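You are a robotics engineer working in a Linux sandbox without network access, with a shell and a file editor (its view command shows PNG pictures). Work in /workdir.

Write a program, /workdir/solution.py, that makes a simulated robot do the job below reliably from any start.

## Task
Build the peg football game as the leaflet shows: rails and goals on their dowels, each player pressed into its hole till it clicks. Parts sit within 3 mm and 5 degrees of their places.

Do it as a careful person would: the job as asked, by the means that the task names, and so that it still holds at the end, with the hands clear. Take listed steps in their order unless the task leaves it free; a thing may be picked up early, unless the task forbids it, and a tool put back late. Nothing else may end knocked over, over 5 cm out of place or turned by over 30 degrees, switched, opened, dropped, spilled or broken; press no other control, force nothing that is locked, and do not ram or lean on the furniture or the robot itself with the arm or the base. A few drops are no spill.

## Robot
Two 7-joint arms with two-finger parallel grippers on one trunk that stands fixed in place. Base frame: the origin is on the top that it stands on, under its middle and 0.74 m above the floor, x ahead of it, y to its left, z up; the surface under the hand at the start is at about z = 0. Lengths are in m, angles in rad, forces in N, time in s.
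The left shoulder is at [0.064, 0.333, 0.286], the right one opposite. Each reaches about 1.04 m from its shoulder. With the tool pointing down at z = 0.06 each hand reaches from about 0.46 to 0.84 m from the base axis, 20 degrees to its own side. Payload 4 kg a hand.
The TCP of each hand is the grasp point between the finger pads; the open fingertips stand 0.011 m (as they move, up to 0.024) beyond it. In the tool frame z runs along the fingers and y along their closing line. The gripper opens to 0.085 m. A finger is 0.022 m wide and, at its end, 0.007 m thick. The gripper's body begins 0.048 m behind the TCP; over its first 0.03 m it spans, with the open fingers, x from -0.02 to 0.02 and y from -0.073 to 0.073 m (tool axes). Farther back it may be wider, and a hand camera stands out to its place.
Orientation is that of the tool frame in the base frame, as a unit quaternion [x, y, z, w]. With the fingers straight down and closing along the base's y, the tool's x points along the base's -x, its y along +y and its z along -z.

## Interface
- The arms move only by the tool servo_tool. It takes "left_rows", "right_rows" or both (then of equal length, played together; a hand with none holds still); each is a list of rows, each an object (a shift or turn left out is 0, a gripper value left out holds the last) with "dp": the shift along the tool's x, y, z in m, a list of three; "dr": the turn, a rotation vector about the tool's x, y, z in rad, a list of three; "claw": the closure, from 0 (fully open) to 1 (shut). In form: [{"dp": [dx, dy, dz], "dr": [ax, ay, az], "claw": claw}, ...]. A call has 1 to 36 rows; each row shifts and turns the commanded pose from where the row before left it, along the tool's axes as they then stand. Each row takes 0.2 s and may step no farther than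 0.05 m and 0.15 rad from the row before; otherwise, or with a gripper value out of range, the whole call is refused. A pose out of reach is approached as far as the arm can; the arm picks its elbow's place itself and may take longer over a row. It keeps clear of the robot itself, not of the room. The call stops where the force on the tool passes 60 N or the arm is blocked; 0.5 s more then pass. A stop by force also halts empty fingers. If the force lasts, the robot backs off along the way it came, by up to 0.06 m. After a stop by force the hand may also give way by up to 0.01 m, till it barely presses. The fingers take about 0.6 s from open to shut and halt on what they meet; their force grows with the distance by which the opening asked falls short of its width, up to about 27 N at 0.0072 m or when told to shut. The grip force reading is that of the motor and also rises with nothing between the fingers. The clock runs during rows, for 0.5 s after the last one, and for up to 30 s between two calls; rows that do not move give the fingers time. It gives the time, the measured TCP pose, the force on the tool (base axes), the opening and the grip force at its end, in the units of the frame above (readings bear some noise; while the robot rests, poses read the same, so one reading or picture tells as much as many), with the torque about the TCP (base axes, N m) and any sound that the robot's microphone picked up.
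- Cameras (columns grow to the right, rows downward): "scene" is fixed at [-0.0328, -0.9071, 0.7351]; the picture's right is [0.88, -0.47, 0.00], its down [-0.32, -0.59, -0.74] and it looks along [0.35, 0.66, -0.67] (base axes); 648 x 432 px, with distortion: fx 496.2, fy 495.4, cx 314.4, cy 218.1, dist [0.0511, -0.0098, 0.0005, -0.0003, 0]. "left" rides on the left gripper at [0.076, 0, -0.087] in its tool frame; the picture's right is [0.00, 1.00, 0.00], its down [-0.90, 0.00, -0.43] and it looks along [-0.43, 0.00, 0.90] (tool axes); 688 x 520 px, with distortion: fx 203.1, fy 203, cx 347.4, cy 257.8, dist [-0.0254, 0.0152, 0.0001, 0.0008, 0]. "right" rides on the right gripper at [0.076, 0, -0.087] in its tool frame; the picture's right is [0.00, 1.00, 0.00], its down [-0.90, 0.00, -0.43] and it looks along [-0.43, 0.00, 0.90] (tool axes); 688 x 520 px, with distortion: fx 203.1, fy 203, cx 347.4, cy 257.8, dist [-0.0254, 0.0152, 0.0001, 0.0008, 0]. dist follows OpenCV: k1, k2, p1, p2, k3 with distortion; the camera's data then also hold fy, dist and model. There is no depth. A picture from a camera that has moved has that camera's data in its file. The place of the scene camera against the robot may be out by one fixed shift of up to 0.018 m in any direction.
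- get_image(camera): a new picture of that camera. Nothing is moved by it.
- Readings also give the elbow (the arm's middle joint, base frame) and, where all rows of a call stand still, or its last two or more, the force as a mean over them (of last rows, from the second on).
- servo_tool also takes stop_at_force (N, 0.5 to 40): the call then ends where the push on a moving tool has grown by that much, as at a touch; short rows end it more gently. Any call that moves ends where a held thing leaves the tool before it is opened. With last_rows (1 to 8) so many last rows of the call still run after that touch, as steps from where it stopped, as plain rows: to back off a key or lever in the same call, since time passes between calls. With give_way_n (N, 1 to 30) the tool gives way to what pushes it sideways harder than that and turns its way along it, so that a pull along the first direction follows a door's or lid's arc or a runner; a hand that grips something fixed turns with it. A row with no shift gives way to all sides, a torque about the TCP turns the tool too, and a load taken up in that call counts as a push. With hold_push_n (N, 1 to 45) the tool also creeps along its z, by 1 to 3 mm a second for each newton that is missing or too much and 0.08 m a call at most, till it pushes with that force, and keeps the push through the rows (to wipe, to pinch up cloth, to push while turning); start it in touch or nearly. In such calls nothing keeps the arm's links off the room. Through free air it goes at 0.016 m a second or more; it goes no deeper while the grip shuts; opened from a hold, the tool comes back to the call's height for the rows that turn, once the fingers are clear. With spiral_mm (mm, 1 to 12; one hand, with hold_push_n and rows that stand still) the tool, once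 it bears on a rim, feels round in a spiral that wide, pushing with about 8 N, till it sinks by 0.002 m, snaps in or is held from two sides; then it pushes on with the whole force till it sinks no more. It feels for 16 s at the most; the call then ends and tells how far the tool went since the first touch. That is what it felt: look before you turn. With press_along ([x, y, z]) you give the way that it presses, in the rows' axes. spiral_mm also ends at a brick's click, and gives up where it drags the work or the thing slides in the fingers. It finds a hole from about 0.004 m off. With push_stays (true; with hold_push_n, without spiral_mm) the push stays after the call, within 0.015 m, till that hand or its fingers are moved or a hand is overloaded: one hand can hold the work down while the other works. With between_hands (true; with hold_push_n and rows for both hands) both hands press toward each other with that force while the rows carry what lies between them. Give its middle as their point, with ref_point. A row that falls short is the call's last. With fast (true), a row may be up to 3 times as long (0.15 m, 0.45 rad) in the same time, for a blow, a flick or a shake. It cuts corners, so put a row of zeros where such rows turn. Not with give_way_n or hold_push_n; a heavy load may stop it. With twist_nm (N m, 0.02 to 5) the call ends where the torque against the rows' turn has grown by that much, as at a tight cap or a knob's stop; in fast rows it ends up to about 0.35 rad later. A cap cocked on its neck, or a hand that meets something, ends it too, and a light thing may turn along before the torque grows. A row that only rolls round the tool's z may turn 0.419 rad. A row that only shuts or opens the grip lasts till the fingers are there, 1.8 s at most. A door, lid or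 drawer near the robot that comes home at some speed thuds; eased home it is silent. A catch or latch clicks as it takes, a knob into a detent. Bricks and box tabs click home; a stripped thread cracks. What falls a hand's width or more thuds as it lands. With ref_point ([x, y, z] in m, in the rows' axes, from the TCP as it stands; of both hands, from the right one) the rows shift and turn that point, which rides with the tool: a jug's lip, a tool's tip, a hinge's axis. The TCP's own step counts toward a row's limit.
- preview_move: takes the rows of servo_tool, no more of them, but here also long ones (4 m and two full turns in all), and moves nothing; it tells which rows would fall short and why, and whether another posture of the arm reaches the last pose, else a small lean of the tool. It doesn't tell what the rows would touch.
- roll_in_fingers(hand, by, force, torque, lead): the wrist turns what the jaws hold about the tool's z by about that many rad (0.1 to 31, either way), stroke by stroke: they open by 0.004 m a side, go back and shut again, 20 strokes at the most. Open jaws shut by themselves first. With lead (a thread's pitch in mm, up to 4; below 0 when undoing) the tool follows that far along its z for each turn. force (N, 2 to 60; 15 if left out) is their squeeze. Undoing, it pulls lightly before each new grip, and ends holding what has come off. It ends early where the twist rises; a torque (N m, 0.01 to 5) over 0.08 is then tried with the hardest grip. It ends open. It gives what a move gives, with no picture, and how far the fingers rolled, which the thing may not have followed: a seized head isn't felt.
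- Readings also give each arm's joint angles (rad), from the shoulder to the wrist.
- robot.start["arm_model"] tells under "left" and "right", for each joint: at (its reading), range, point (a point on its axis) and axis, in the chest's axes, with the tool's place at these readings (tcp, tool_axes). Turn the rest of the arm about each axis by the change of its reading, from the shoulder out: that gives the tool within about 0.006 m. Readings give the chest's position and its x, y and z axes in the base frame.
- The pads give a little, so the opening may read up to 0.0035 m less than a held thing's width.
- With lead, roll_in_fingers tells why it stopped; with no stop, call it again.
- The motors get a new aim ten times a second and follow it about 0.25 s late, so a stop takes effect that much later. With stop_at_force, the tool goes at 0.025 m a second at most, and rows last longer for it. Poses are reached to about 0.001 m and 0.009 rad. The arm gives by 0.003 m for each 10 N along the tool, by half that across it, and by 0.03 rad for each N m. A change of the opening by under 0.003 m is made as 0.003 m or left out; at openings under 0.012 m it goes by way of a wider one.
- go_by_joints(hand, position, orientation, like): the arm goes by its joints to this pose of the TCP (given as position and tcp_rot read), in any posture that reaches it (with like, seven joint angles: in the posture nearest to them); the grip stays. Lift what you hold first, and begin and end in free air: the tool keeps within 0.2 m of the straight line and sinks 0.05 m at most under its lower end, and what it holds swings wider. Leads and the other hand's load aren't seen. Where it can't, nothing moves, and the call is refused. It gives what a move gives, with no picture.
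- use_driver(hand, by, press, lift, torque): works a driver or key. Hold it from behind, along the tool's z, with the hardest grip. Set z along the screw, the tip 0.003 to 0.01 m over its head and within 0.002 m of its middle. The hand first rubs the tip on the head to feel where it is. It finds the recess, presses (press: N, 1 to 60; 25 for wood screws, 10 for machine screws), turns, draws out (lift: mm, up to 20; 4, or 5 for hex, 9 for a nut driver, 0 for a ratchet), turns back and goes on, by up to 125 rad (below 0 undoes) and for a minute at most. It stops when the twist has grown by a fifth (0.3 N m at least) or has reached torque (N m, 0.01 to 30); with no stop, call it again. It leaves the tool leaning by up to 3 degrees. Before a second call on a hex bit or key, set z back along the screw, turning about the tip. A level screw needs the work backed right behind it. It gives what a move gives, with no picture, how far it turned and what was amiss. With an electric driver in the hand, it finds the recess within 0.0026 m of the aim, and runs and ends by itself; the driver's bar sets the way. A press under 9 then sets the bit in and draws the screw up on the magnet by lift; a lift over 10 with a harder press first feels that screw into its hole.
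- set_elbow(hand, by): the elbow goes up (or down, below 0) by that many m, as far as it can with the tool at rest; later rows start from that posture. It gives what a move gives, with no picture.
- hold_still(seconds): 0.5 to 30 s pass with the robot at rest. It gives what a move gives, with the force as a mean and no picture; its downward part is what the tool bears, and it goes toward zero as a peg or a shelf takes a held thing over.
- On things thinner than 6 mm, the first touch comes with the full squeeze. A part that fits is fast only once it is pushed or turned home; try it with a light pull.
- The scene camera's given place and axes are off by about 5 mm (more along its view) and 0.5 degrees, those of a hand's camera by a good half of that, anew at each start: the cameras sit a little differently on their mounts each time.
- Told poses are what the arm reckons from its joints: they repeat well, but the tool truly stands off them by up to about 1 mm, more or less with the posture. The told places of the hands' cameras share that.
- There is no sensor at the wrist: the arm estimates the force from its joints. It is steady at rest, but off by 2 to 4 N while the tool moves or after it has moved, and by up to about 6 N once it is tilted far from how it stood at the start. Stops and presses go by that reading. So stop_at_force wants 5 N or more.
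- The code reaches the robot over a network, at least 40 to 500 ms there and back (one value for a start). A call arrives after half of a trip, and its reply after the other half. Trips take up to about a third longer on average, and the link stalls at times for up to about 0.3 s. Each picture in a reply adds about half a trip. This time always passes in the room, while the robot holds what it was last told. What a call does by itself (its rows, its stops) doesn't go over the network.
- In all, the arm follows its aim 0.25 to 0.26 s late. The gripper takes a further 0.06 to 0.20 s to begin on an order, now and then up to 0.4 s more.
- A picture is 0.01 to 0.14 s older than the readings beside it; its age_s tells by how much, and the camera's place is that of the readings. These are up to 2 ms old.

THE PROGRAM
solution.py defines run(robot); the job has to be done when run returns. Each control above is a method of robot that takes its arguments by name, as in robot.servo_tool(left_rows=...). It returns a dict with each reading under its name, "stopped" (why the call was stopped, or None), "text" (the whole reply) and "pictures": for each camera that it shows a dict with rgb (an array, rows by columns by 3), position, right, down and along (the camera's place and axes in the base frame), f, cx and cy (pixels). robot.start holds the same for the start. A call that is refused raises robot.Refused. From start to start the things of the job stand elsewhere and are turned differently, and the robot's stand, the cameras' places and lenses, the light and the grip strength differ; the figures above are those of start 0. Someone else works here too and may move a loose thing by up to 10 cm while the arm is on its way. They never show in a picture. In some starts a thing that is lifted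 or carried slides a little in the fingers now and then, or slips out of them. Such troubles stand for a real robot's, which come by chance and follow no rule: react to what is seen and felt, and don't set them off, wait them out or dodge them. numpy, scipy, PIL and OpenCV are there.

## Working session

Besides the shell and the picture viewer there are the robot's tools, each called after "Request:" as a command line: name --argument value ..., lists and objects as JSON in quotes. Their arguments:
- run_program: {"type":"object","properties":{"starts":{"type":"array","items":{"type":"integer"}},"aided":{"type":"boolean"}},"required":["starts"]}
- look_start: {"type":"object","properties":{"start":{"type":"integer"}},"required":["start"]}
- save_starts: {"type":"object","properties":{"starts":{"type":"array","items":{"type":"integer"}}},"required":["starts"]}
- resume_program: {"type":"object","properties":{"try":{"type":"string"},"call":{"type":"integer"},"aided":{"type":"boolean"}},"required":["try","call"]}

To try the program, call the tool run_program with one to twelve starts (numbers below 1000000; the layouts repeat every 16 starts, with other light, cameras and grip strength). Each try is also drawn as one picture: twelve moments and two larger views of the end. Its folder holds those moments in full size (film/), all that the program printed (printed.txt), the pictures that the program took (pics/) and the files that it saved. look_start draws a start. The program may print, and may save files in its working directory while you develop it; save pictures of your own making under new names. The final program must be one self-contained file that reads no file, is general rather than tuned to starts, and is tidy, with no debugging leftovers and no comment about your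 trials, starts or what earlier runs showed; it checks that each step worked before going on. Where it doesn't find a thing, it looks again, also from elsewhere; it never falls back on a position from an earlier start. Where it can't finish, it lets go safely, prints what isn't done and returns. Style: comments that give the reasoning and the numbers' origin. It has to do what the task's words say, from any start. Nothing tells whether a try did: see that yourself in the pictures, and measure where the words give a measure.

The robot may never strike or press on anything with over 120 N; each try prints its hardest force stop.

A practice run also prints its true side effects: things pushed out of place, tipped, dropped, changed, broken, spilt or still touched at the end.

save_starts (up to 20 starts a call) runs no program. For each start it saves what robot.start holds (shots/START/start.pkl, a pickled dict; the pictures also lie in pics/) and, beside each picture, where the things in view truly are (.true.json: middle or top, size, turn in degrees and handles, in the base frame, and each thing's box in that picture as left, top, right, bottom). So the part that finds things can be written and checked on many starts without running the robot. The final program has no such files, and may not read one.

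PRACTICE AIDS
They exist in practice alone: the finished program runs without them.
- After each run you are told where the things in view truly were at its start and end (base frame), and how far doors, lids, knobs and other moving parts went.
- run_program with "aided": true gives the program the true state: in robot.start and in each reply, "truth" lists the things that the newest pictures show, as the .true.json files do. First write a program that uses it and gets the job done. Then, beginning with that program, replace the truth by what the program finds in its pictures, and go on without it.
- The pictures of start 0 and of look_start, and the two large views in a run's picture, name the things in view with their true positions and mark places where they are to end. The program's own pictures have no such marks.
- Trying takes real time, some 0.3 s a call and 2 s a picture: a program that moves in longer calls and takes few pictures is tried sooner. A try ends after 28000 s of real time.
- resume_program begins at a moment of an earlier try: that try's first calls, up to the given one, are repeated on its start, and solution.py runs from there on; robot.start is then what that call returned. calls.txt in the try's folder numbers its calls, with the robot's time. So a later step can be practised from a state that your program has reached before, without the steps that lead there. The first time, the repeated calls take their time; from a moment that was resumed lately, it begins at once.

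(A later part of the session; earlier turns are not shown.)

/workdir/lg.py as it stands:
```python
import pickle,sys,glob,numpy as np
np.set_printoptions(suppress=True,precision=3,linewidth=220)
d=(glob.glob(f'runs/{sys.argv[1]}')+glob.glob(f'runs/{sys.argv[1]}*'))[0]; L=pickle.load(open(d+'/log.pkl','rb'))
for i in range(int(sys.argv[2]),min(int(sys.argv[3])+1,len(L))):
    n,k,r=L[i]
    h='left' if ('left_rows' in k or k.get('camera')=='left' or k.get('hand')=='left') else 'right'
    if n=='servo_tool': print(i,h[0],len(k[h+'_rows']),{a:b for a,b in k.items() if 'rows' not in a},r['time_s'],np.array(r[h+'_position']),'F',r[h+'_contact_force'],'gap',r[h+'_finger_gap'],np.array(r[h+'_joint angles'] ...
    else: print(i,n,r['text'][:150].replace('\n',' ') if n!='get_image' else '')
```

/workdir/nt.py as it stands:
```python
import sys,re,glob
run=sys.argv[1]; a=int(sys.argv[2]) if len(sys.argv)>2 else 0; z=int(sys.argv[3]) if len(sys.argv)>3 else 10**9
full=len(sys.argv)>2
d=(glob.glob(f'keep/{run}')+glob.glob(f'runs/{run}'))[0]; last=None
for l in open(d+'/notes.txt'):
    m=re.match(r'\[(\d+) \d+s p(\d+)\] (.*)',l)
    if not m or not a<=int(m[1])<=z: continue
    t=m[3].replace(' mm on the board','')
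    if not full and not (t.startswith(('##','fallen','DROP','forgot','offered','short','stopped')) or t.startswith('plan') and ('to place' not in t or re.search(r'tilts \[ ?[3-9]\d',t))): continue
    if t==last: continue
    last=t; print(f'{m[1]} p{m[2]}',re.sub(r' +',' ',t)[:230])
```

```bash
cd /workdir && sed -n 1,330p src/h_job.py
```

```text
# ------------------------------------------------------------------------------------------------
# The job
# ------------------------------------------------------------------------------------------------
ATTEMPTS = 10                                   # a fallen part may take three grips, and each may miss
TOLERANCE = 3 * MM                              # from the task


class Builder:
    def __init__(self, robot):
        self.robot = robot
        self.arms = [Arm(robot, "right"), Arm(robot, "left")]
        self.arm = None                         # the one at work; the other is parked
        self.scene = Scene()
        self.load = None                        # the part in the hand
        self.losses = []                        # shapes and spots of the parts that went missing
        self.sought = None                      # the shape of one that has not been looked for yet
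        self.dropped = False
        self.vain = collections.Counter()       # searches of the whole table that found nothing
        self.board_lost = True
        self.first_views = [arm.view_of(robot.start["pictures"][arm.name]) for arm in self.arms]

    # ---- looking ----

    def use(self, arm):
        for other in self.arms:
            if other is not arm:
                other.park()
        self.arm = arm

    def sweep(self):
        """Pictures of the whole table, from three directions about each shoulder."""
        for arm in sorted(self.arms, key=lambda a: a is not self.arm):
            for azimuth in np.array([0.0, -0.75, 0.75]) * np.sign(arm.shoulder[1]):
                self.use(arm)
                spot = arm.shoulder + (0.26 * np.cos(azimuth), 0.26 * np.sin(azimuth), -0.07)
                arm.travel(hand_at(spot, azimuth), gap=FULL_GAP)
                yield arm.look()

    def overviews(self, spot):
        """Pictures from 0.19 m over a spot, which then lies amid what the open fingers leave in
        sight, with a whole side rail around it. Up to three, from headings far apart."""
        headings, room = np.radians(np.arange(0, 360, 20)), self.scene.room()

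        def options(arm):
            out = (spot - arm.shoulder) * (1, 1, 0)
            middle = (arm.shoulder + unit(out) * np.clip(norm(out), 0.22, 0.6)) * (1, 1, 0) + 0.19 * UP
            tools = np.array([hand_at(middle, heading) for heading in headings])
            costs = pose_costs(arm, room, tools, FULL_GAP) + 20 * norm((middle - spot)[:2])
            return np.median(costs) + 0.7 * (arm is not self.arm), arm, tools, costs

        _, arm, tools, costs = min(map(options, self.arms), key=lambda option: option[0])
        self.calibrate(arm)
        costs += 0.1 * np.abs(wrap(headings - yaw_of(arm.tool @ DOWN)))
        taken = []
        for i in np.argsort(costs):
            if costs[i] < IMPOSSIBLE and all(abs(wrap(headings[i] - h)) > 1.6 for h in taken) and arm.can_follow([tools[i]]):
                taken.append(headings[i])
                arm.travel(tools[i], gap=FULL_GAP)
                yield arm.look()

    def find_the_board(self):
        """In the first pictures, or later where it was; then all over the table."""
        near = self.first_views[::-1] if self.scene.board is None else self.overviews(self.scene.board[:3, 3])
        for view in itertools.chain(near, self.sweep()):
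            board = find_board(view, BOARD_TOP)
            if board is not None:
                self.scene.board, self.board_lost = board, False
                return
        raise Trouble("the board is not to be seen")

    def board_in(self, view):
        """Measures the board anew; someone may have moved it."""
        board = fit_board(view, self.scene.board)
        if board is None and not self.load:
            board = find_board(view, BOARD_TOP)
        if board is None:
            self.board_lost = True
            raise Trouble("the board is not where it was")
        self.scene.board = board
        return board

    def calibrate(self, arm):
        """Before an arm's first work: pictures of the board from three headings tell the camera's
        sideways place on the hand; two heights and the board's known level tell the rest."""
        self.use(arm)
        if arm.calibrated or self.board_lost:
            return
        views, boards = [], []
        middle = self.scene.board[:3, 3]
        out = unit((middle - arm.shoulder) * (1, 1, 0))
        azimuth = np.arctan2(out[1], out[0])
        for turn, along, height in ((1.6, 0.03, 0.15), (0, -0.03, 0.19), (0, 0, 0.1), (-1.6, 0.03, 0.15)):
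            spot = middle + along * out + height * UP
            arm.travel(arm.raised(hand_at(spot, azimuth + turn), 0), gap=FULL_GAP)
            views.append(arm.look())
            boards.append(self.board_in(views[-1]))
        mount, board, miss = calibrate(views, boards)
        if miss > 0.8:
            raise Trouble("the board moved while it was measured")
        arm.mount, arm.calibrated, self.scene.board = mount, True, board

    def leads(self, kin):
        """Spots at which parts of these kinds may be: where one went missing, where they were laid
        out, where pictures of the whole table seem to show some, and at last a grid all around."""
        scene = self.scene
        lost = [spot for shape, spot in self.losses[::-1] if shape in kin][:2]
        homes = [T[:3, 3] for shape, T in scene.homes if shape in kin]
        yield from lost
        if homes:
            yield np.mean(homes, 0)
        for view in () if lost else itertools.chain(self.first_views, self.sweep()):
            spots = [T[:3, 3] for shape in kin if scene.missing(shape) for T in sightings(view, shape)]
            spots = [spot for spot in spots if not over_block(scene.board, BOARD_HALF + 0.01, spot)]
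            if spots:
                yield np.median(spots, 0)
        middle = (lost + homes + [scene.board[:3, 3]])[0]
        grid = [np.array([x, y, 0]) for x in (0.1, 0.3, 0.5) for y in steps(-0.7, 0.7, 0.2) if np.hypot(x, y) > 0.2]
        yield from sorted(grid, key=lambda spot: norm(spot - middle))[:10]

    def look_at(self, spot, kin):
        """Notes the parts of these kinds around a spot. Returns spots that want a closer look."""
        scene, views = self.scene, []
        for view in self.overviews(spot):
            views.append(view)
            # A lying player can pass for a standing one, so after a fall the lying are sought first.
            if len(views) > 1 and not self.dropped:
                scene.take_stock(views, kin)
                if not any(map(scene.missing, kin)):
                    return []
        if len(views) < 2:
            return []
        hints = scene.note_strays(views, kin) if self.losses else []
        if any(map(scene.missing, kin)):
            scene.take_stock(views, kin)
        return [hint for hint in hints if norm((hint - spot)[:2]) > 0.06]

    def look_for(self, shape):
        """Looks until the loose parts of a kind are all known, and if it can, those that lie among them."""
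        kin = [other for other in SHAPES.values() if other.sort == shape.sort]
        if self.vain[shape] >= 2 or not self.scene.missing(shape):
            return
        for spot in self.leads(kin):
            for hint in self.look_at(spot, kin)[:1]:
                if self.scene.missing(shape):
                    self.look_at(hint, kin)
            if not self.scene.missing(shape):
                return
        self.vain[shape] += 1

    def miss(self, shape, spot):
        self.losses.append((shape, spot))
        self.sought = shape

    def lose(self, part, why):
        """Forgets where a part is; the next search begins where it was."""
        self.scene.loose.remove(part)
        self.miss(part.shape, part.middle)
        raise Trouble(f"the {part.shape.name} {why}")

    # ---- taking a part ----

    def options(self, parts, ways):
        """The best hands and grips that take one of these parts and have a way on. What has been
        tried before on a part as it lies comes last."""
        scene, options = self.scene, []
        for part in parts:
            room = scene.room(part)
            for (arm, grip), way in ways.items():
                if way.cost < np.inf:
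                    (cost,), (T,) = best_turns(arm, grip, room, part.shape, [part.T], taking=True)
                    cost += way.cost + grip.cost + 0.7 * (arm is not self.arm)
                    options.append((cost + scene.tries(part) + 2 * scene.tries(part, grip), arm, grip, part, T, way))
        return sorted((option for option in options if option[0] < 2 * IMPOSSIBLE), key=lambda option: option[0])[:20]

    def plans(self, place):
        """Carries that help to fill a place: a stray part first, as it may lie in the way; then one
        that was laid out; and if none of them can be gripped, a neighbour that bars it is moved."""
        scene = self.scene
        parts, straight = scene.parts(place.shape), straight_ways(scene, self.arms, place)
        for part in [part for part in parts if part.stray]:
            ways = ways_by_stops(scene, self.arms, part, straight)
            if part.shape.sort == "rail":
                ways.update(ways_by_hand_over(self.arms, part.shape, ways))
            yield from self.options([part], ways)
        yield from self.options([part for part in parts if not part.stray], straight)
        for other in list(scene.loose):
            if any(other is not part and spaces(other.balls, part.balls).min() < 0.04 for part in parts):
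                yield from self.options([other], ways_by_stops(scene, self.arms, other))

    def choose(self, place):
        """The first plan that the robot can follow: the part, with its grip and turned as it is to be taken, and its way."""
        for cost, arm, grip, part, T, way in self.plans(place):
            self.use(arm)
            if arm.can_follow([T @ grip.tool, way.T @ grip.tool]):
                note("plan", place.name, arm.name, round(cost, 2), T[:3, 3] / MM, "grip", grip.kind, grip.opening, "tilts", np.degrees([tilt_of(X @ grip.tool @ DOWN) for X in (T, way.T)]).round(), "headings", np.degrees([yaw_of(X @ grip.tool @ DOWN) for X in (T, way.T)]).round(), "to", "place" if way.place else ("hand" if way.taker else "stop", way.T[:3, 3] / MM, round(np.degrees(tilt_of(way.T)))))  #DEV
                self.scene.tried.append((part.middle, grip.kind))
                part.T, part.grip = T, grip
                return part, way
        raise Trouble("no grip reaches both the part and its place" if self.scene.parts(place.shape)
                      else "no such part is to be seen")

    def look_from_above(self, tool):
        """A pose for a picture before a grip, best with the camera right over the work: with the
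        picture from the grip itself, that gives two directions about 35 degrees apart."""
        arm, (heading, _) = self.arm, heading_and_tilt(tool)
        level = flat(tool[0, 3], tool[1, 3], max(CARRY_LEVEL, tool[2, 3] + 0.07), heading)
        shifts = ((-CAMERA_AHEAD, 0, 0), (-0.04, 0.06, 0), (-0.04, -0.06, 0), (0, 0.07, 0), (0, -0.07, 0), (0, 0, 0))
        poses = np.array([arm.raised(hand_at(apply(level, s), heading), 0) for s in shifts])
        costs = arm.strain(poses) + self.scene.room().crowding(poses, arm.gap) + 0.1 * np.arange(len(poses))
        costs += 15 * (poses[:, 2, 3] - CARRY_LEVEL) + 3 * ramp(norm(poses[:, :2, 3] - arm.shoulder[:2]), 0.2, 0.15)
        for i in np.argsort(costs):
            if arm.can_follow([poses[i]]):
                return poses[i]
        raise Trouble("no pose to look at it is in reach")

    def bears_out(self, view, part, best):
        """A rail that was pushed along itself still fits with its long edges, but not with its holes.
        Those of a fallen one may be out of sight, or lit from below."""
        return best.share > 0.6 and (part.shape.sort != "rail" or part.stray or has_holes(view, part.shape, best.T))

    def confirm(self, part):
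        """Looks whether a part and its neighbours still stand where they were, and measures them anew."""
        view, before = self.arm.look(), part.T
        best = seek_near(view, part.shape, part.T)
        note("confirm", (best.T[:3, 3] - part.T[:3, 3]) / MM, round(best.share, 2), best.count)  #DEV
        if not self.bears_out(view, part, best):
            self.lose(part, "is not where it was")
        part.update(best.T, view)
        if part.T[:3, 0] @ before[:3, 0] < 0:
            raise Trouble("the goal faces the other way")
        tool = part.T @ part.grip.tool
        for other in list(self.scene.loose):
            if other is not part and norm(other.balls[:, :2] - tool[:2, 3]).min() < 0.06:
                best = seek_near(view, other.shape, other.T)
                note("neighbour", other.shape.name, round(best.share, 2), best.count) if best.share < 0.6 else None  #DEV
                if best.share > 0.7:
                    other.update(best.T, view)
                elif best.share < 0.35 and best.count > 30 and self.scene.tries(part) == 1:
                    self.lose(other, "next to it is not where it was")
        if self.scene.room(part).crowding(tool[None], part.grip.opening)[0] > IMPOSSIBLE:
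            raise Trouble(f"the {part.shape.name} has too little room for this grip")
        return view

    def take(self, part):
        """Grips a part and lifts it. Someone may move it at any time, so it is looked at from above,
        just over its top and between the fingers."""
        arm, shape, grip = self.arm, part.shape, part.grip

        def hover():
            return part.T @ pose((shape.height + 6 * MM) * grip.up) @ grip.tool

        def refit(views, T, shift, rise, tilt=0.0):
            return fit(views, shape, T, resting(shape, T, shift * MM, rise * MM, tilt), (2.5, 1.5))

        arm.travel(self.look_from_above(part.T @ grip.tool), gap=grip.opening)
        views = [self.confirm(part)]
        arm.travel(hover(), level=0)
        views.append(self.confirm(part))
        if grip.seats and not part.faced:
            arm.travel(arm.raised(hand_at(part.T[:3, 3] + 0.086 * UP, yaw_of(hover() @ DOWN)), 0), level=0)
            self.confirm(part)
            arm.travel(hover(), level=0)
        # Two directions tell its height, and how a fallen one leans; if by under 2 mm, it lies level.
        part.T = refit(views, part.T, 2, 2, 0.05 * part.stray).T
        note("refit", part.T[:3, 3] / MM, np.degrees(np.arccos(min(1, part.T[2, :3] @ grip.up))).round(1)) if part.stray else None  #DEV
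        if norm((part.T[:3, :3] @ grip.up)[:2]) * shape.lever < 2 * MM:
            part.T = refit(views, levelled(part.T, grip.up), 1, 1).T
        arm.settle(hover(), np.zeros((1, 3)), 1.2 * MM)
        short = 0.0
        if arm.play([part.T @ grip.tool], step=0.005, stop_at_force=8):
            # Beside a fallen part, the fingertips may touch the ground just before they are there.
            short = max(arm.tool[2, 3] - (part.T @ grip.tool)[2, 3], 0) + 1.5 * MM
            note("short", short / MM)  #DEV
            if short > 4 * MM * part.stray:
                self.scene.tried.append((part.middle, grip.kind))
                self.lose(part, "cannot be reached: the fingers met something")
            arm.rise(1.5 * MM)
        view = arm.look()
        both = refit([views[0], view], part.T, 2, 1)
        close = fit([view], shape, both.T, resting(shape, both.T, MM, 0), (1.5,))
        note("both", (both.T[:3, 3] - part.T[:3, 3]) / MM, round(both.share, 2), round(close.share, 2), close.count, both.T[:3, 3] / MM, (close.T[:3, 3] - both.T[:3, 3]) / MM)  #DEV
        if not self.bears_out(view, part, close):
            self.lose(part, "moved")
        part.T = close.T
        if not short:
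            arm.settle(part.T @ grip.tool, np.zeros((1, 3)), 1.0 * MM)
        if not self.shut_on(arm, part, grip, part.T):
            self.lose(part, "is not between the fingers")
        self.scene.loose.remove(part)
        self.load = part
        arm.rise(0.016, step=0.005)
        if shape.sort == "rail":
            # A drooping rail would sweep over the board, so its hold is checked before it is carried.
            high = arm.raised(arm.aim, CARRY_LEVEL)
            arm.go([high, arm.raised(self.level(high), 0)])
            if not self.in_hand(arm.look()) and self.scene.tries(part) < 4:
                raise Trouble("the rail has sagged in the fingers")

    def shut_on(self, arm, part, grip, T):
        """Shuts the fingers on a part at the pose T, and tells whether they hold it; if not, they open again."""
        arm.set_gap(0)
        note("gripped", arm.gap / MM, arm.force, (inv(arm.tool) @ T)[:3, 3] / MM)  #DEV
        if abs(arm.gap - grip.width) > PADS_GIVE:
            arm.set_gap(grip.opening)
            return False
        # The closing fingers have centred the part and squared it to their pads.
        planned = inv(grip.tool)
        part.grip, part.held = grip, shifted(planned, (inv(arm.tool) @ T - planned)[:3, 3] * (1, 0, 1))
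        return True

    def level(self, tool):
        """The tool's pose turned so that the held part hangs level."""
        return levelled(tool, self.load.held[:3, :3] @ self.load.grip.up)

    def in_hand(self, view):
        """Measures the held part in the tool's frame, and tells whether it is held well. It may have
        slid down the pads, and turned between them. One camera can hardly tell a player's slide from
        a shift toward the fingers' far side, nor see a rail's height and pitch; so small changes
        count as shifts, large ones as slides, and a rail is left to level itself on the dowels."""
        arm, part = self.arm, self.load
        shape, T = part.shape, arm.tool @ part.held
        if arm.gap < part.grip.width - PADS_GIVE:
            raise Trouble(f"the {shape.name} slipped out of the fingers")
        if not part.grip.seats:
            return True
        if shape.sort == "rail":
            best = fit([view], shape, T, (0.2 * MM, 0.4 * MM, 3 * MM, 0, 0.03, 0.005), (2.5, 1.5))
            change = inv(T) @ best.T
```

```bash
cd /workdir && sed -n 331,640p src/h_job.py; cat src/z_dev.py
```

```text
            new = T @ flat(0, change[1, 3], 0, yaw_of(change))
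            well = best.share > 0.5 and tilt_of(change) < 0.07
        else:
            pads = apply(inv(part.held), (0, 0, 0.012))
            poses = [T @ about(pads, pose(-slide * UP, (0, pitch, 0)))
                     for slide in steps(-1, 14, 1) * MM for pitch in np.radians(steps(-12, 12, 3))]
            best = seek([view], shape, poses, (0.4 * MM, 0.4 * MM, 3 * MM, 0.005, 0.03, 0.005))
            if abs(best.T[2, 3] - T[2, 3]) < 1.3 * MM:
                level = shifted(best.T, (T[2, 3] - best.T[2, 3]) * UP)
                best = fit([view], shape, level, (MM, 0.4 * MM, 0.3 * MM, 0.005, 0.02, 0.005), (2, 1.5))
            new, well = best.T, best.share > 0.6
        change = inv(T) @ best.T  #DEV
        note("in hand", change[:3, 3] / MM, np.degrees(turn_of(change)), round(best.share, 2), best.count, arm.gap / MM, "" if well else "BAD")  #DEV
        if best.share > 0.6:
            part.held = inv(arm.tool) @ new
        return well

    def set_down(self, T):
        """Sets the held part down in a pose, by feel."""
        arm, part = self.arm, self.load
        arm.travel(arm.raised(T @ inv(part.held), CARRY_LEVEL))
        self.in_hand(arm.look())
        tool = T @ inv(part.held)
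        if not arm.play([shifted(tool, 0.014 * UP), shifted(tool, 3 * MM * UP)], step=0.004, stop_at_force=6):
            arm.push_down(8 * MM, 5)
        note("set down", (arm.tool[:3, 3] - tool[:3, 3]) / MM, arm.force)  #DEV
        if part.shape.sort == "player" and not part.stray and arm.tool[2, 3] > tool[2, 3] + ENGAGE / 2:
            arm.feel_for_hole()
        arm.let_go(part.grip.opening)
        self.load, part.T = None, T
        self.scene.loose.append(part)
        arm.go([shifted(arm.aim, part.shape.height * UP)], step=0.01)

    def hand_over(self, way):
        """Passes the held rail to the other hand, and returns that hand's way."""
        giver, part = self.arm, self.load
        taker, grip, turn, onward = way.taker
        meeting, given = way.T @ inv(part.held), part.grip
        giver.travel(self.level(meeting), level=meeting[2, 3])
        giver.go([meeting])
        T = giver.tool @ part.held @ turn
        far, near = (T @ pose(distance * UP) @ grip.tool for distance in (0.12, 0.035))
        taker.travel(far, level=far[2, 3], gap=40 * MM)
        try:
            taker.go([near])
            # It may have slid and turned between the giver's pads.
            pads = apply(inv(T) @ giver.tool, (0, 0, 0.012))
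            poses = [T @ about(pads, flat(0, y, 0, yaw)) for y in steps(-10, 10, 1) * MM for yaw in steps(-0.15, 0.15, 0.015)]
            best = seek([taker.look()], part.shape, poses, (2 * MM, MM, MM, 0.01, 0.01, 0.01))
            note("offered", (inv(T) @ best.T)[:3, 3] / MM, np.degrees(turn_of(inv(T) @ best.T)), round(best.share, 2), best.count)  #DEV
            if best.share < 0.55:
                raise Trouble("the rail is not where it was offered")
            taker.go([best.T @ pose(0.025 * UP) @ grip.tool])
            taker.lower(best.T @ grip.tool)
            if not self.shut_on(taker, part, grip, best.T):
                raise Trouble("the other hand did not get hold of the rail")
        except Trouble:
            taker.play([far])
            raise
        self.arm = taker
        stops = self.scene.stops(part) or [levelled(part.T, UP)]
        costs, turned = best_turns(taker, grip, self.scene.room(), part.shape, stops)
        part.T = turned[costs.argmin()]             # where it goes if it has to be put back
        giver.let_go(40 * MM)
        giver.go([shifted(giver.aim, 0.1 * way.T[:3, :3] @ given.up)], step=0.02)
        giver.park()
        taker.go([self.level(taker.aim)])
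        return onward

    # ---- putting it in ----

    def put(self, place, seat):
        """Feels the held part onto its dowels or into its hole, pushes it down and lets go."""
        arm, part, shape = self.arm, self.load, place.shape
        player, side_rail = shape.sort == "player", shape.name == "side rail"

        def measure(shift=0.0):
            view = arm.look()
            self.in_hand(view)
            return self.board_in(view) @ seat @ flat(shift, 0, 0) @ inv(part.held)

        # An end rail sits only 2.5 mm behind its goal, so it comes down 5 mm farther out.
        out = 5 * MM * unit(self.scene.board[:3, :3] @ seat[:3, 3]) * (shape.name == "end rail")
        # A side rail meets the end rails' tops before its dowels.
        left = shape.height if side_rail else ENGAGE
        arm.travel(arm.raised(shifted(self.scene.board @ seat @ inv(part.held), out), CARRY_LEVEL))
        arm.lower(shifted(measure(), out + (left + 6 * MM) * UP))
        # It has just 0.5 mm of play at each end; if it catches there, it is tried a little along itself.
        shifts = iter(np.array([1.2, -1.2, 2.4, -2.4]) * MM if side_rail else ())
        shift, misses, arm.clicked = 0.0, 0, False
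        while True:
            home = measure(shift)
            arm.settle(shifted(home, (left + 4 * MM) * UP), apply(part.held, shape.joints))
            arm.push_down(left + 8 * MM, 6, 1.5 * MM)
            left = arm.tool[2, 3] - home[2, 3]
            note("stage 1", (arm.tool[:3, 3] - home[:3, 3]) / MM, arm.force, arm.clicked, arm.reply[arm.name + "_ft_torque"])  #DEV
            # A peg sticks as soon as its chamfer is in; the dowels are a sliding fit.
            if left < (ENGAGE - 1.4 * MM if player else 3 * MM):
                break
            further = next(shifts, None) if left > ENGAGE + MM else None
            shift, misses = (shift, misses + 1) if further is None else (further, misses)
            if misses >= 2 and further is None:
                arm.feel_for_hole()
                left = arm.tool[2, 3] - home[2, 3]
                note("after spiral", (arm.tool[:3, 3] - home[:3, 3]) / MM)  #DEV
                if left < (ENGAGE - 1.4 * MM if player else 7 * MM):
                    break
            if misses >= 4:
                raise Trouble(f"the {shape.name} does not go in")
            arm.rise(5 * MM)
        if player:
            arm.press_straight(home, 25, -1.5 * MM)      # the pads slip beyond about 20 N
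        elif left > 1.5 * MM:
            arm.push_down(left + 6 * MM, 12)
            note("stage 2", (arm.tool[:3, 3] - home[:3, 3]) / MM, arm.force, arm.clicked)  #DEV
        arm.let_go(part.grip.opening)
        self.load, place.filled = None, True
        place.done = place.clicked = player and arm.clicked

    def pressing_pose(self, place, spot):
        """The shut fingertips on a spot, with the hand that can get there. A leaning tool touches
        it with the tips' low edge."""
        options = [(heading, lean) for lean in LEANS for heading in np.radians(np.arange(0, 360, 15))]
        tools = [hand_at(spot, heading, lean)
                 @ pose((-np.sign(lean) * (FINGER_HALF - 0.5 * MM) * (abs(lean) > 0.2), 0, -tip_reach(0)))
                 for heading, lean in options]
        for arm in sorted(self.arms, key=lambda a: a is not self.arm):
            extra = [6 * lean ** 2 + 0.1 * abs(wrap(heading - yaw_of(arm.tool @ DOWN))) for heading, lean in options]
            costs = pose_costs(arm, self.scene.room(place), tools, 0) + extra
            for i in np.argsort(costs)[:60:4]:
                if costs[i] < IMPOSSIBLE:
                    self.use(arm)
                    if arm.can_follow([tools[i]]):
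                        note("pressing pose", arm.name, np.degrees(options[i]), round(costs[i], 2))  #DEV
                        return tools[i]
        raise Trouble("no hand reaches its top")

    def lean_of(self, place):
        """How far the head of a player that is not yet home stands beside its place."""
        view = self.arm.look()
        seat, leans = self.board_in(view) @ place.seat, np.radians(steps(-8, 8, 2))
        poses = [seat @ about(place.shape.joints[0], pose(z * UP, (a, b, 0)))
                 for z in steps(0, 10, 1) * MM for a in leans for b in leans]
        best = seek([view], place.shape, poses, (0.4 * MM, 0.4 * MM, 2 * MM, 0.04, 0.04, 0.005))
        note("seat", (inv(seat) @ best.T)[:3, 3] / MM, np.degrees(turn_of(inv(seat) @ best.T)), round(best.share, 2), best.count)  #DEV
        return (apply(best.T, place.shape.tops[0]) - apply(seat, place.shape.tops[0])) * (1, 1, 0) * (best.share > 0.6)

    def press(self, place, top):
        """Presses a part home with the shut fingertips, which take more force than the pads' friction.
        Returns how far its top then stands above where it should be."""
        loose_peg = place.shape.sort == "player" and not place.clicked
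        # A player that leans is met where its head is, and drawn upright.
        off = self.lean_of(place) if loose_peg else np.zeros(3)
        home = self.pressing_pose(place, apply(self.scene.board @ place.seat, top))
        arm = self.arm
        arm.go([arm.raised(arm.aim, 0.11)])
        arm.travel(shifted(home, off + 0.016 * UP), level=0.11, gap=0)
        arm.clicked = False
        if loose_peg:
            arm.settle(shifted(home, off + 0.012 * UP), np.zeros((1, 3)))
            arm.push_down(0.018, 6)
            arm.press_straight(pose(np.append(arm.tool[:2, 3] - off[:2], home[2, 3])), 45, -2 * TOLERANCE)
            place.clicked = arm.clicked
        else:
            arm.push_down(0.024, 15, 2 * MM)
        height = arm.tool[2, 3] - home[2, 3]
        note("pressed", (arm.tool[:3, 3] - home[:3, 3]) / MM, arm.force, arm.clicked)  #DEV
        arm.go([shifted(home, 0.02 * UP)])
        return height

    def secure(self, place):
        """Presses a part home and feels whether it sits. One that doesn't counts as loose again."""
        heights = [self.press(place, top) for top in place.shape.tops]
        player = place.shape.sort == "player"
        if min(heights) < -1.5 * TOLERANCE or max(heights) > TOLERANCE and not player:
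            place.filled = place.clicked = False
            self.miss(place.shape, apply(self.scene.board, place.seat[:3, 3]))
            raise Trouble("it does not sit on its place")
        # One that stands right down under the full push has clicked unheard, amid some other sound.
        place.clicked |= max(heights) < MM
        if player and not place.clicked:
            raise Trouble("it has not clicked yet")
        place.done = True

    # ---- the whole ----

    def recover(self):
        """Brings the hands and the knowledge of the scene in order after a step that went wrong."""
        arm, part = self.arm, self.load
        if part and arm.gap < part.grip.width - PADS_GIVE:
            note("DROPPED", part.shape.name, arm.tool[:3, 3] / MM)  #DEV
            self.load, self.dropped = None, True
            self.miss(part.shape, apply(arm.tool, part.held[:3, 3]))
            arm.go([arm.raised(arm.aim, CARRY_LEVEL)])
        elif part:
            self.use(arm)
            arm.rise(0.016, step=0.005)
            self.set_down(part.T)
        if self.board_lost:
            self.find_the_board()
        if self.sought:
            shape, self.sought = self.sought, None
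            self.look_for(shape)

    def attempt(self, name, action, *arguments):
        """Runs an action from an orderly state; a trouble is printed and left to the next attempt."""
        try:
            self.recover()
            action(*arguments)
        except (Trouble, self.robot.Refused) as trouble:
            print(f"{name}: {trouble}")

    def carry(self, place):
        """Brings a part to a place, or one stop nearer to it."""
        if not self.scene.parts(place.shape):
            self.look_for(place.shape)
        part, way = self.choose(place)
        arm, board = self.arm, self.scene.board
        if way.taker:
            self.calibrate(way.taker[0])
        self.calibrate(arm)
        self.take(part)
        if way.taker:
            way = self.hand_over(way)
        if way.place:
            self.put(place, inv(board) @ way.T)
        else:
            part.stray = True
            self.set_down(way.T)

    def fill(self, place):
        # A player that slipped as it went in may already stick in its hole.
        for part in self.scene.parts(place.shape):
            off = apply(inv(self.scene.board @ place.seat), part.T[:3, 3])
            if place.shape.sort == "player" and upright(part.T) and norm(off[:2]) < TOLERANCE and off[2] < 0.7 * ENGAGE:
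                self.scene.loose.remove(part)
                place.filled = True
        if not place.filled:
            self.carry(place)
        if place.filled and not place.done:
            self.secure(place)

    def build(self):
        """The leaflet's steps in their order. A place that keeps failing waits till the others of
        its step are filled; the next step begins only when this one is whole."""
        for step in self.scene.steps:
            for place in 2 * step:
                for _ in range(ATTEMPTS):
                    if not place.done:
                        self.attempt(place.name, self.fill, place)
            if not all(place.done for place in step):
                return False
        return True

    def inspect(self):
        """Looks over the whole game once more. A part that no picture bears out will be felt for."""
        doubtful = self.scene.places
        for view in self.overviews(self.scene.board[:3, 3]):
            board = self.board_in(view)
            fits = {place: fit([view], place.shape, board @ place.seat, (MM, MM, MM, 0, 0, 0.01)) for place in doubtful}
            note("inspect", *[f"{f.share:.2f}/{f.count}/{norm(f.T[:3, 3] - apply(board, p.seat[:3, 3])) / MM:.1f}" for p, f in fits.items()])  #DEV
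            doubtful = [place for place, best in fits.items() if best.share < 0.5 or best.count < 30
                        or norm(best.T[:3, 3] - apply(board, place.seat[:3, 3])) > 2 * MM]
            if not doubtful:
                break
        for place in doubtful:
            place.done = False

    def finish(self):
        """Puts back what the hand still holds, or else lowers it where it is; takes both hands away."""
        for _ in range(3):
            try:
                if self.load:
                    self.recover()
                for arm in self.arms:
                    arm.park()
                return
            except (Trouble, self.robot.Refused) as trouble:
                print(trouble)
                if self.load:
                    self.arm.push_down(self.arm.tool[2, 3], 6, 4 * MM)
                    self.arm.set_gap(self.load.grip.opening)
                    self.load = None


def run(robot):
    robot = Log(robot)  #DEV
    builder = Builder(robot)
    hook(builder)  #DEV
    try:
        for shape in reversed(SHAPES.values()):
            builder.attempt(f"the {shape.name}s", builder.look_for, shape)
        if builder.build():
            builder.attempt("the last look", builder.inspect)
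            builder.build()
    finally:
        builder.finish()
        robot.save()  #DEV
    undone = [place.name for place in builder.scene.places if not place.done]
    print("Not done: " + "; ".join(undone) if undone else "The game is built.")


import pickle, time
np.set_printoptions(suppress=True, precision=2, linewidth=200)
CLOCK = [0, 0.0, 0]
trace = []
np.set_printoptions(legacy='1.25')


import io, builtins
NOTES = io.StringIO()


def note(*a):
    builtins.print(f"[{CLOCK[0]} {CLOCK[1]:.0f}s p{CLOCK[2]}]", *a, file=NOTES)


def print(*a):
    note("##", *a); builtins.print(f"[{CLOCK[0]}]", str(a[0])[:170])


class Log:
    def __init__(s, robot):
        s._r = robot; s.start = robot.start; s.Refused = robot.Refused; s.items = [('start', {}, s._strip(robot.start))]

    def _strip(s, r):
        r = dict(r); r['pictures'] = {c: {k: v for k, v in p.items() if k != 'rgb'} for c, p in r.get('pictures', {}).items()}
        return r

    def __getattr__(s, n):
        f = getattr(s._r, n)

        def g(**k):
            r = f(**k); s.items.append((n, k, s._strip(r))); CLOCK[0] += 1; CLOCK[1] = r.get('time_s', CLOCK[1]); CLOCK[2] += n == 'get_image'
            if r.get('heard') and r['heard'] != 'snap': note('HEARD', r['heard'])
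            return r
        return g

    def save(s):
        pickle.dump(s.items, open('log.pkl', 'wb'))
        open('notes.txt', 'w').write(NOTES.getvalue())


DROPS = __DROPS__


def hook(b):
    if not DROPS: return
    rng = np.random.default_rng(int(abs(b.robot.start['pictures']['scene']['f']) * 1000) % 100000)
    P = b.scene.places; todo = [P[int(rng.choice(c))] for c in DROPS]; put = b.put

    def dropping(place, seat):
        if place not in todo: return put(place, seat)
        todo.remove(place); arm, part = b.arm, b.load
        end = shifted(b.scene.board @ seat @ inv(part.held), 0.02 * UP)
        way = arm.route(arm.aim, end, arm.roll)[0]; u = rng.random(); wide = min(FULL_GAP, part.grip.width + 0.02)
        if u < 0.15: way = [arm.raised(arm.aim, rng.uniform(0.07, 0.125))]
        elif u < 0.9: way = way[:max(2, int(len(way) * rng.uniform(0.1, 0.95)))]
        else: way = way[:-1] + [shifted(end, rng.uniform(0, 0.06) * UP)]
        if len(way) > 3 and u < 0.9:
            arm.go(way[:-3]); rows = rows_between(arm.aim, way[-3:]); rows[1]['claw'] = float(1 - wide / FULL_GAP)
            arm.read(b.robot.servo_tool(**{arm.name + '_rows': rows})); arm.aim = way[-1]
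        else:
            arm.go(way); arm.set_gap(wide)
        arm.go([arm.raised(arm.aim, 0.125)]); arm.set_gap(0)
        raise Trouble("PRACTICE DROP")

    def build():
        for step in b.scene.steps:
            for place in step:
                for _ in range(ATTEMPTS):
                    if not place.done: b.attempt(place.name, b.fill, place)
        return False
    b.put, b.build = dropping, build
```

```bash
cd /workdir && python3 nt.py 017_start1 745 775; python3 lg.py 017_start1 748 768 400
```

```text
746 p156 both [-0.23 0.06 -0.02] 0.8 0.96 52 [317.58 -73.1 48.67] [-0.08 0.34 0. ]
747 p156 gripped 20.0 [ 0.9 -1.3 2.2] [-60.33 -9.76 19.21]
755 p158 offered [ 0.75 0.32 -0.27] [-0.02 0.17 -0.25] 0.84 108
758 p158 gripped 14.0 [ 2.7 1.2 -1.7] [-56.29 1.03 45.54]
764 p158 stopped the pose is out of reach None time_s: 1073.1
764 p158 ## the end rail at (158, 0): the left hand was stopped: the pose is out of reach
765 p158 stopped the pose is out of reach None time_s: 1074.1
765 p158 ## the end rail at (158, 0): the left hand was stopped: the pose is out of reach
766 p158 stopped the pose is out of reach None time_s: 1074.9
766 p158 ## the end rail at (158, 0): the left hand was stopped: the pose is out of reach
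767 p158 stopped the pose is out of reach None time_s: 1075.7
767 p158 ## the end rail at (158, 0): the left hand was stopped: the pose is out of reach
768 p158 stopped the pose is out of reach None time_s: 1076.5
768 p158 ## the end rail at (158, 0): the left hand was stopped: the pose is out of reach
769 p158 stopped the pose is out of reach None time_s: 1077.3
769 p158 ## the end rail at (158, 0): the left hand was stopped: the pose is out of reach
770 p158 stopped the pose is out of reach None time_s: 1078.1
770 p158 ## the end rail at (158, 0): the left hand was stopped: the pose is out of reach
771 p158 stopped the pose is out of reach None time_s: 1078.9
771 p158 ## the end rail at (158, 0): the left hand was stopped: the pose is out of reach
772 p158 stopped the pose is out of reach None time_s: 1079.7
772 p158 ## the end rail at (158, 0): the left hand was stopped: the pose is out of reach
773 p158 stopped the pose is out of reach None time_s: 1080.5
773 p158 ## the side rail at (0, -103): the left hand was stopped: the pose is out of reach
774 p158 stopped the pose is out of reach None time_s: 1081.3
774 p158 ## the side rail at (0, -103): the left hand was stopped: the pose is out of reach
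775 p158 stopped the pose is out of reach None time_s: 1082.2
775 p158 ## the side rail at (0, -103): the left hand was stopped: the pose is out of reach
748 r 4 {} 1037.1 [ 0.375 -0.086  0.09 ] F [0.9, -1.3, -1.4] gap 0.02 [ 0.815  0.534  0.063  1.965  0.182  0.674 -1.004]   time_s: 1037.1
left_position: [0.3439, 0.5223, 0.2551]
left_tcp_rot: [0.956, 0.293, -0.002, 0.001]
left_contact_force: [1.5, -0.5, -1.0]
left_ft_torque: [0.05, 0.2, 0.18]
left_finger_gap: 0.0
left_grasp_force: 32.4
left_joint angles: [-0.894, 0.164, -0.342, 1.868, 0.061, 1.124, -0.065]
left_elbow: [0.0971, 0.386, 0.7009]
right_position: [0.3748, -0.0855, 0.0902]
right_tcp_rot: [0.996, -0.05, 0.045
749 r 3 {} 1038.3 [ 0.375 -0.086  0.126] F [0.2, -2.1, 0.4] gap 0.02 [ 0.632  0.452 -0.035  1.936  0.024  0.754 -0.78 ]   time_s: 1038.3
left_position: [0.3439, 0.5223, 0.2551]
left_tcp_rot: [0.956, 0.293, -0.002, 0.001]
left_contact_force: [1.5, -0.5, -0.9]
left_ft_torque: [0.05, 0.2, 0.18]
left_finger_gap: 0.0
left_grasp_force: 32.3
left_joint angles: [-0.895, 0.164, -0.342, 1.868, 0.061, 1.124, -0.065]
left_elbow: [0.0971, 0.386, 0.7009]
right_position: [0.3749, -0.0856, 0.1261]
right_tcp_rot: [0.999, -0.049, 0.00
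750 get_image 
751 r 26 {} 1044.3 [ 0.3   -0.006  0.191] F [1.8, -1.7, 0.5] gap 0.02 [ 0.356  0.48  -0.813  1.808  0.401  1.025  1.81 ]   time_s: 1044.3
left_position: [0.3439, 0.5223, 0.2551]
left_tcp_rot: [0.956, 0.293, -0.002, 0.001]
left_contact_force: [1.6, -0.5, -0.8]
left_ft_torque: [0.06, 0.21, 0.16]
left_finger_gap: 0.0
left_grasp_force: 31.8
left_joint angles: [-0.894, 0.164, -0.342, 1.868, 0.061, 1.124, -0.065]
left_elbow: [0.0971, 0.386, 0.7009]
right_position: [0.3, -0.006, 0.1912]
right_tcp_rot: [0.003, 1.0, 0.001, 0.0
752 r 6 {} 1046.1 [ 0.3   -0.006  0.192] F [0.9, -3.0, 3.0] gap 0.02 [-0.499  0.691 -1.307  2.354  0.222  0.084  2.36 ]   time_s: 1046.1
left_position: [0.3439, 0.5223, 0.255]
left_tcp_rot: [0.956, 0.293, -0.002, 0.001]
left_contact_force: [1.4, -0.4, -0.9]
left_ft_torque: [0.07, 0.19, 0.16]
left_finger_gap: 0.0
left_grasp_force: 32.2
left_joint angles: [-0.894, 0.164, -0.34, 1.868, 0.061, 1.124, -0.065]
left_elbow: [0.0971, 0.386, 0.7009]
right_position: [0.3001, -0.0065, 0.1918]
right_tcp_rot: [0.001, 0.924, 0.384,
753 l 12 {} 1050.0 [0.428 0.106 0.276] F [0.4, -0.7, 1.2] gap 0.04 [-0.452  0.585 -0.738  1.677 -0.468  1.19   0.105]   time_s: 1050.0
left_position: [0.4285, 0.1059, 0.2759]
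left_tcp_rot: [0.915, -0.051, -0.124, 0.381]
left_contact_force: [0.4, -0.7, 1.2]
left_ft_torque: [0.13, -0.14, -0.02]
left_finger_gap: 0.04
left_grasp_force: 0.1
left_joint angles: [-0.452, 0.585, -0.738, 1.677, -0.468, 1.19, 0.105]
left_elbow: [0.2619, 0.4359, 0.639]
right_position: [0.3002, -0.0066, 0.1913]
right_tcp_rot: [0.001, 0.924, 0.3
754 l 2 {} 1051.0 [0.427 0.046 0.215] F [1.9, 0.2, -0.2] gap 0.04 [-0.309  0.702 -0.738  1.735 -0.459  0.96   0.089]   time_s: 1051.0
left_position: [0.4271, 0.0457, 0.2152]
left_tcp_rot: [0.915, -0.052, -0.126, 0.38]
left_contact_force: [1.9, 0.2, -0.2]
left_ft_torque: [-0.1, 0.16, -0.03]
left_finger_gap: 0.04
left_grasp_force: 0.1
left_joint angles: [-0.309, 0.702, -0.738, 1.735, -0.459, 0.96, 0.089]
left_elbow: [0.3142, 0.4179, 0.6102]
right_position: [0.3003, -0.0067, 0.1913]
right_tcp_rot: [0.001, 0.924, 0.38
755 get_image 
756 l 1 {} 1052.2 [0.428 0.039 0.208] F [1.6, 0.3, 1.1] gap 0.04 [-0.29   0.719 -0.735  1.735 -0.456  0.937  0.093]   time_s: 1052.2
left_position: [0.4283, 0.0388, 0.2076]
left_tcp_rot: [0.915, -0.055, -0.124, 0.38]
left_contact_force: [1.6, 0.3, 1.1]
left_ft_torque: [0.04, 0.05, -0.15]
left_finger_gap: 0.04
left_grasp_force: 0.1
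left_joint angles: [-0.29, 0.719, -0.735, 1.735, -0.456, 0.937, 0.093]
left_elbow: [0.3202, 0.4151, 0.6051]
right_position: [0.3003, -0.0064, 0.1914]
right_tcp_rot: [0.001, 0.924, 0.382
757 l 5 {'stop_at_force': 8} 1053.8 [0.428 0.021 0.19 ] F [2.4, 1.2, -2.2] gap 0.04 [-0.243  0.757 -0.726  1.738 -0.459  0.881  0.091]   time_s: 1053.8
left_position: [0.4277, 0.0211, 0.1901]
left_tcp_rot: [0.915, -0.055, -0.127, 0.38]
left_contact_force: [2.4, 1.2, -2.2]
left_ft_torque: [-0.32, 0.27, -0.1]
left_finger_gap: 0.04
left_grasp_force: 0.1
left_joint angles: [-0.243, 0.757, -0.726, 1.738, -0.459, 0.881, 0.091]
left_elbow: [0.336, 0.405, 0.595]
right_position: [0.3003, -0.0065, 0.1914]
right_tcp_rot: [0.001, 0.924, 0.382,
758 l 1 {} 1055.0 [0.428 0.021 0.19 ] F [2.7, 1.2, -1.7] gap 0.014 [-0.239  0.754 -0.723  1.738 -0.457  0.881  0.084]   time_s: 1055.0
left_position: [0.4276, 0.0209, 0.1901]
left_tcp_rot: [0.916, -0.053, -0.126, 0.378]
left_contact_force: [2.7, 1.2, -1.7]
left_mean force: [2.61, 1.02, -1.97]
left_ft_torque: [-0.17, 0.26, -0.09]
left_finger_gap: 0.014
left_grasp_force: 39.6
left_joint angles: [-0.239, 0.754, -0.723, 1.738, -0.457, 0.881, 0.084]
left_elbow: [0.335, 0.4041, 0.596]
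right_position: [0.3002, -0.0064, 0.
759 r 1 {} 1055.9 [ 0.3   -0.007  0.192] F [0.0, -3.0, 1.2] gap 0.02 [-0.497  0.689 -1.306  2.351  0.223  0.089  2.358]   time_s: 1055.9
left_position: [0.4279, 0.0208, 0.1905]
left_tcp_rot: [0.915, -0.052, -0.127, 0.378]
left_contact_force: [3.3, 1.1, -0.7]
left_ft_torque: [-0.3, 0.31, -0.03]
left_finger_gap: 0.014
left_grasp_force: 40.1
left_joint angles: [-0.239, 0.754, -0.723, 1.737, -0.459, 0.883, 0.082]
left_elbow: [0.3348, 0.4039, 0.5949]
right_position: [0.3005, -0.0066, 0.1918]
right_tcp_rot: [0.001, 0.924, 
760 r 1 {} 1056.9 [ 0.3   -0.006  0.193] F [0.4, -2.8, 3.9] gap 0.04 [-0.501  0.688 -1.311  2.349  0.222  0.093  2.356]   time_s: 1056.9
left_position: [0.4276, 0.0209, 0.1899]
left_tcp_rot: [0.915, -0.054, -0.126, 0.379]
left_contact_force: [2.8, 0.8, -1.3]
left_mean force: [2.92, 0.95, -1.04]
left_ft_torque: [-0.03, 0.24, -0.18]
left_finger_gap: 0.014
left_grasp_force: 40.4
left_joint angles: [-0.241, 0.756, -0.726, 1.738, -0.459, 0.88, 0.089]
left_elbow: [0.3358, 0.4051, 0.595]
right_position: [0.3005, -0.0065, 0.
761 r 5 {} 1058.5 [ 0.301 -0.077  0.263] F [0.4, -1.7, 2.0] gap 0.04 [-0.997  0.71  -1.73   2.283  0.159  0.478  2.426]   time_s: 1058.5
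left_position: [0.4276, 0.0209, 0.1899]
left_tcp_rot: [0.915, -0.054, -0.126, 0.379]
left_contact_force: [2.7, 0.9, -1.3]
left_ft_torque: [-0.04, 0.23, -0.16]
left_finger_gap: 0.014
left_grasp_force: 39.7
left_joint angles: [-0.241, 0.756, -0.726, 1.738, -0.459, 0.88, 0.087]
left_elbow: [0.3358, 0.4051, 0.595]
right_position: [0.3009, -0.0772, 0.2627]
right_tcp_rot: [0.002, 0.924, 0
762 r 29 {} 1064.9 [ 0.342 -0.521  0.257] F [-0.1, -1.8, 1.6] gap 0.0397 [-1.253  0.211 -0.773  1.861  0.159  1.138 -0.175]   time_s: 1064.9
left_position: [0.4276, 0.0209, 0.19]
left_tcp_rot: [0.915, -0.054, -0.126, 0.379]
left_contact_force: [2.8, 0.9, -1.4]
left_ft_torque: [-0.03, 0.23, -0.18]
left_finger_gap: 0.014
left_grasp_force: 39.1
left_joint angles: [-0.241, 0.756, -0.726, 1.738, -0.459, 0.88, 0.089]
left_elbow: [0.3358, 0.4051, 0.595]
right_position: [0.3415, -0.5214, 0.2566]
right_tcp_rot: [0.956, -0.295, -0
763 l 6 {} 1066.7 [0.428 0.021 0.19 ] F [0.4, -1.6, 2.4] gap 0.014 [ 0.428  0.686 -0.312  1.328  0.028  1.354 -0.696]   time_s: 1066.7
left_position: [0.4283, 0.0205, 0.19]
left_tcp_rot: [0.991, -0.002, -0.131, 0.002]
left_contact_force: [0.4, -1.6, 2.4]
left_ft_torque: [0.17, -0.15, 0.06]
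left_finger_gap: 0.014
left_grasp_force: 39.8
left_joint angles: [0.428, 0.686, -0.312, 1.328, 0.028, 1.354, -0.696]
left_elbow: [0.3029, 0.2251, 0.613]
right_position: [0.3413, -0.5212, 0.2568]
right_tcp_rot: [0.956, -0.293, -0.
764 l 25 {} 1073.1 [ 0.236 -0.346  0.129] F [0.9, -1.2, 0.4] gap 0.014 [ 1.223  1.141 -0.712  0.7    0.885  1.44   1.454]   time_s: 1073.1
left_position: [0.2356, -0.3459, 0.129]
left_tcp_rot: [0.003, 0.993, -0.015, 0.12]
left_contact_force: [0.9, -1.2, 0.4]
left_ft_torque: [0.27, 0.24, 0.12]
left_finger_gap: 0.014
left_grasp_force: 40.1
left_joint angles: [1.223, 1.141, -0.712, 0.7, 0.885, 1.44, 1.454]
left_elbow: [0.1962, -0.026, 0.4651]
left hand out of reach, approached as far as the arm can: row 25 (row 25: the ar
765 l 4 {} 1074.1 [ 0.236 -0.346  0.131] F [0.9, -1.4, 0.2] gap 0.014 [ 1.225  1.14  -0.712  0.698  0.885  1.443  1.456]   time_s: 1074.1
left_position: [0.2357, -0.3459, 0.1305]
left_tcp_rot: [0.003, 0.993, -0.015, 0.12]
left_contact_force: [0.9, -1.4, 0.2]
left_ft_torque: [0.17, 0.11, 0.16]
left_finger_gap: 0.014
left_grasp_force: 39.2
left_joint angles: [1.225, 1.14, -0.712, 0.698, 0.885, 1.443, 1.456]
left_elbow: [0.1949, -0.0259, 0.465]
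left hand out of reach, approached as far as the arm can: row 2 (row 2: the a
766 l 4 {} 1074.9 [ 0.236 -0.346  0.13 ] F [1.0, -1.3, 0.2] gap 0.014 [ 1.225  1.14  -0.712  0.698  0.885  1.443  1.456]   time_s: 1074.9
left_position: [0.2357, -0.3458, 0.1303]
left_tcp_rot: [0.003, 0.993, -0.015, 0.12]
left_contact_force: [1.0, -1.3, 0.2]
left_ft_torque: [0.15, 0.11, 0.14]
left_finger_gap: 0.014
left_grasp_force: 39.5
left_joint angles: [1.225, 1.14, -0.712, 0.698, 0.885, 1.443, 1.456]
left_elbow: [0.1949, -0.0259, 0.465]
left hand out of reach, approached as far as the arm can: row 1 (row 1: the a
767 l 4 {} 1075.7 [ 0.236 -0.346  0.13 ] F [1.0, -1.4, 0.1] gap 0.014 [ 1.225  1.14  -0.712  0.698  0.885  1.443  1.456]   time_s: 1075.7
left_position: [0.2357, -0.3458, 0.1304]
left_tcp_rot: [0.003, 0.993, -0.015, 0.12]
left_contact_force: [1.0, -1.4, 0.1]
left_ft_torque: [0.15, 0.12, 0.15]
left_finger_gap: 0.014
left_grasp_force: 40.5
left_joint angles: [1.225, 1.14, -0.712, 0.698, 0.885, 1.443, 1.456]
left_elbow: [0.1949, -0.0259, 0.465]
left hand out of reach, approached as far as the arm can: row 1 (row 1: the a
768 l 4 {} 1076.5 [ 0.236 -0.346  0.13 ] F [1.0, -1.5, 0.2] gap 0.014 [ 1.225  1.14  -0.712  0.698  0.885  1.443  1.456]   time_s: 1076.5
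left_position: [0.2357, -0.3458, 0.1304]
left_tcp_rot: [0.003, 0.993, -0.015, 0.12]
left_contact_force: [1.0, -1.5, 0.2]
left_ft_torque: [0.18, 0.12, 0.15]
left_finger_gap: 0.014
left_grasp_force: 39.5
left_joint angles: [1.225, 1.14, -0.712, 0.698, 0.885, 1.443, 1.456]
left_elbow: [0.1949, -0.0259, 0.465]
left hand out of reach, approached as far as the arm can: row 1 (row 1: the a
```

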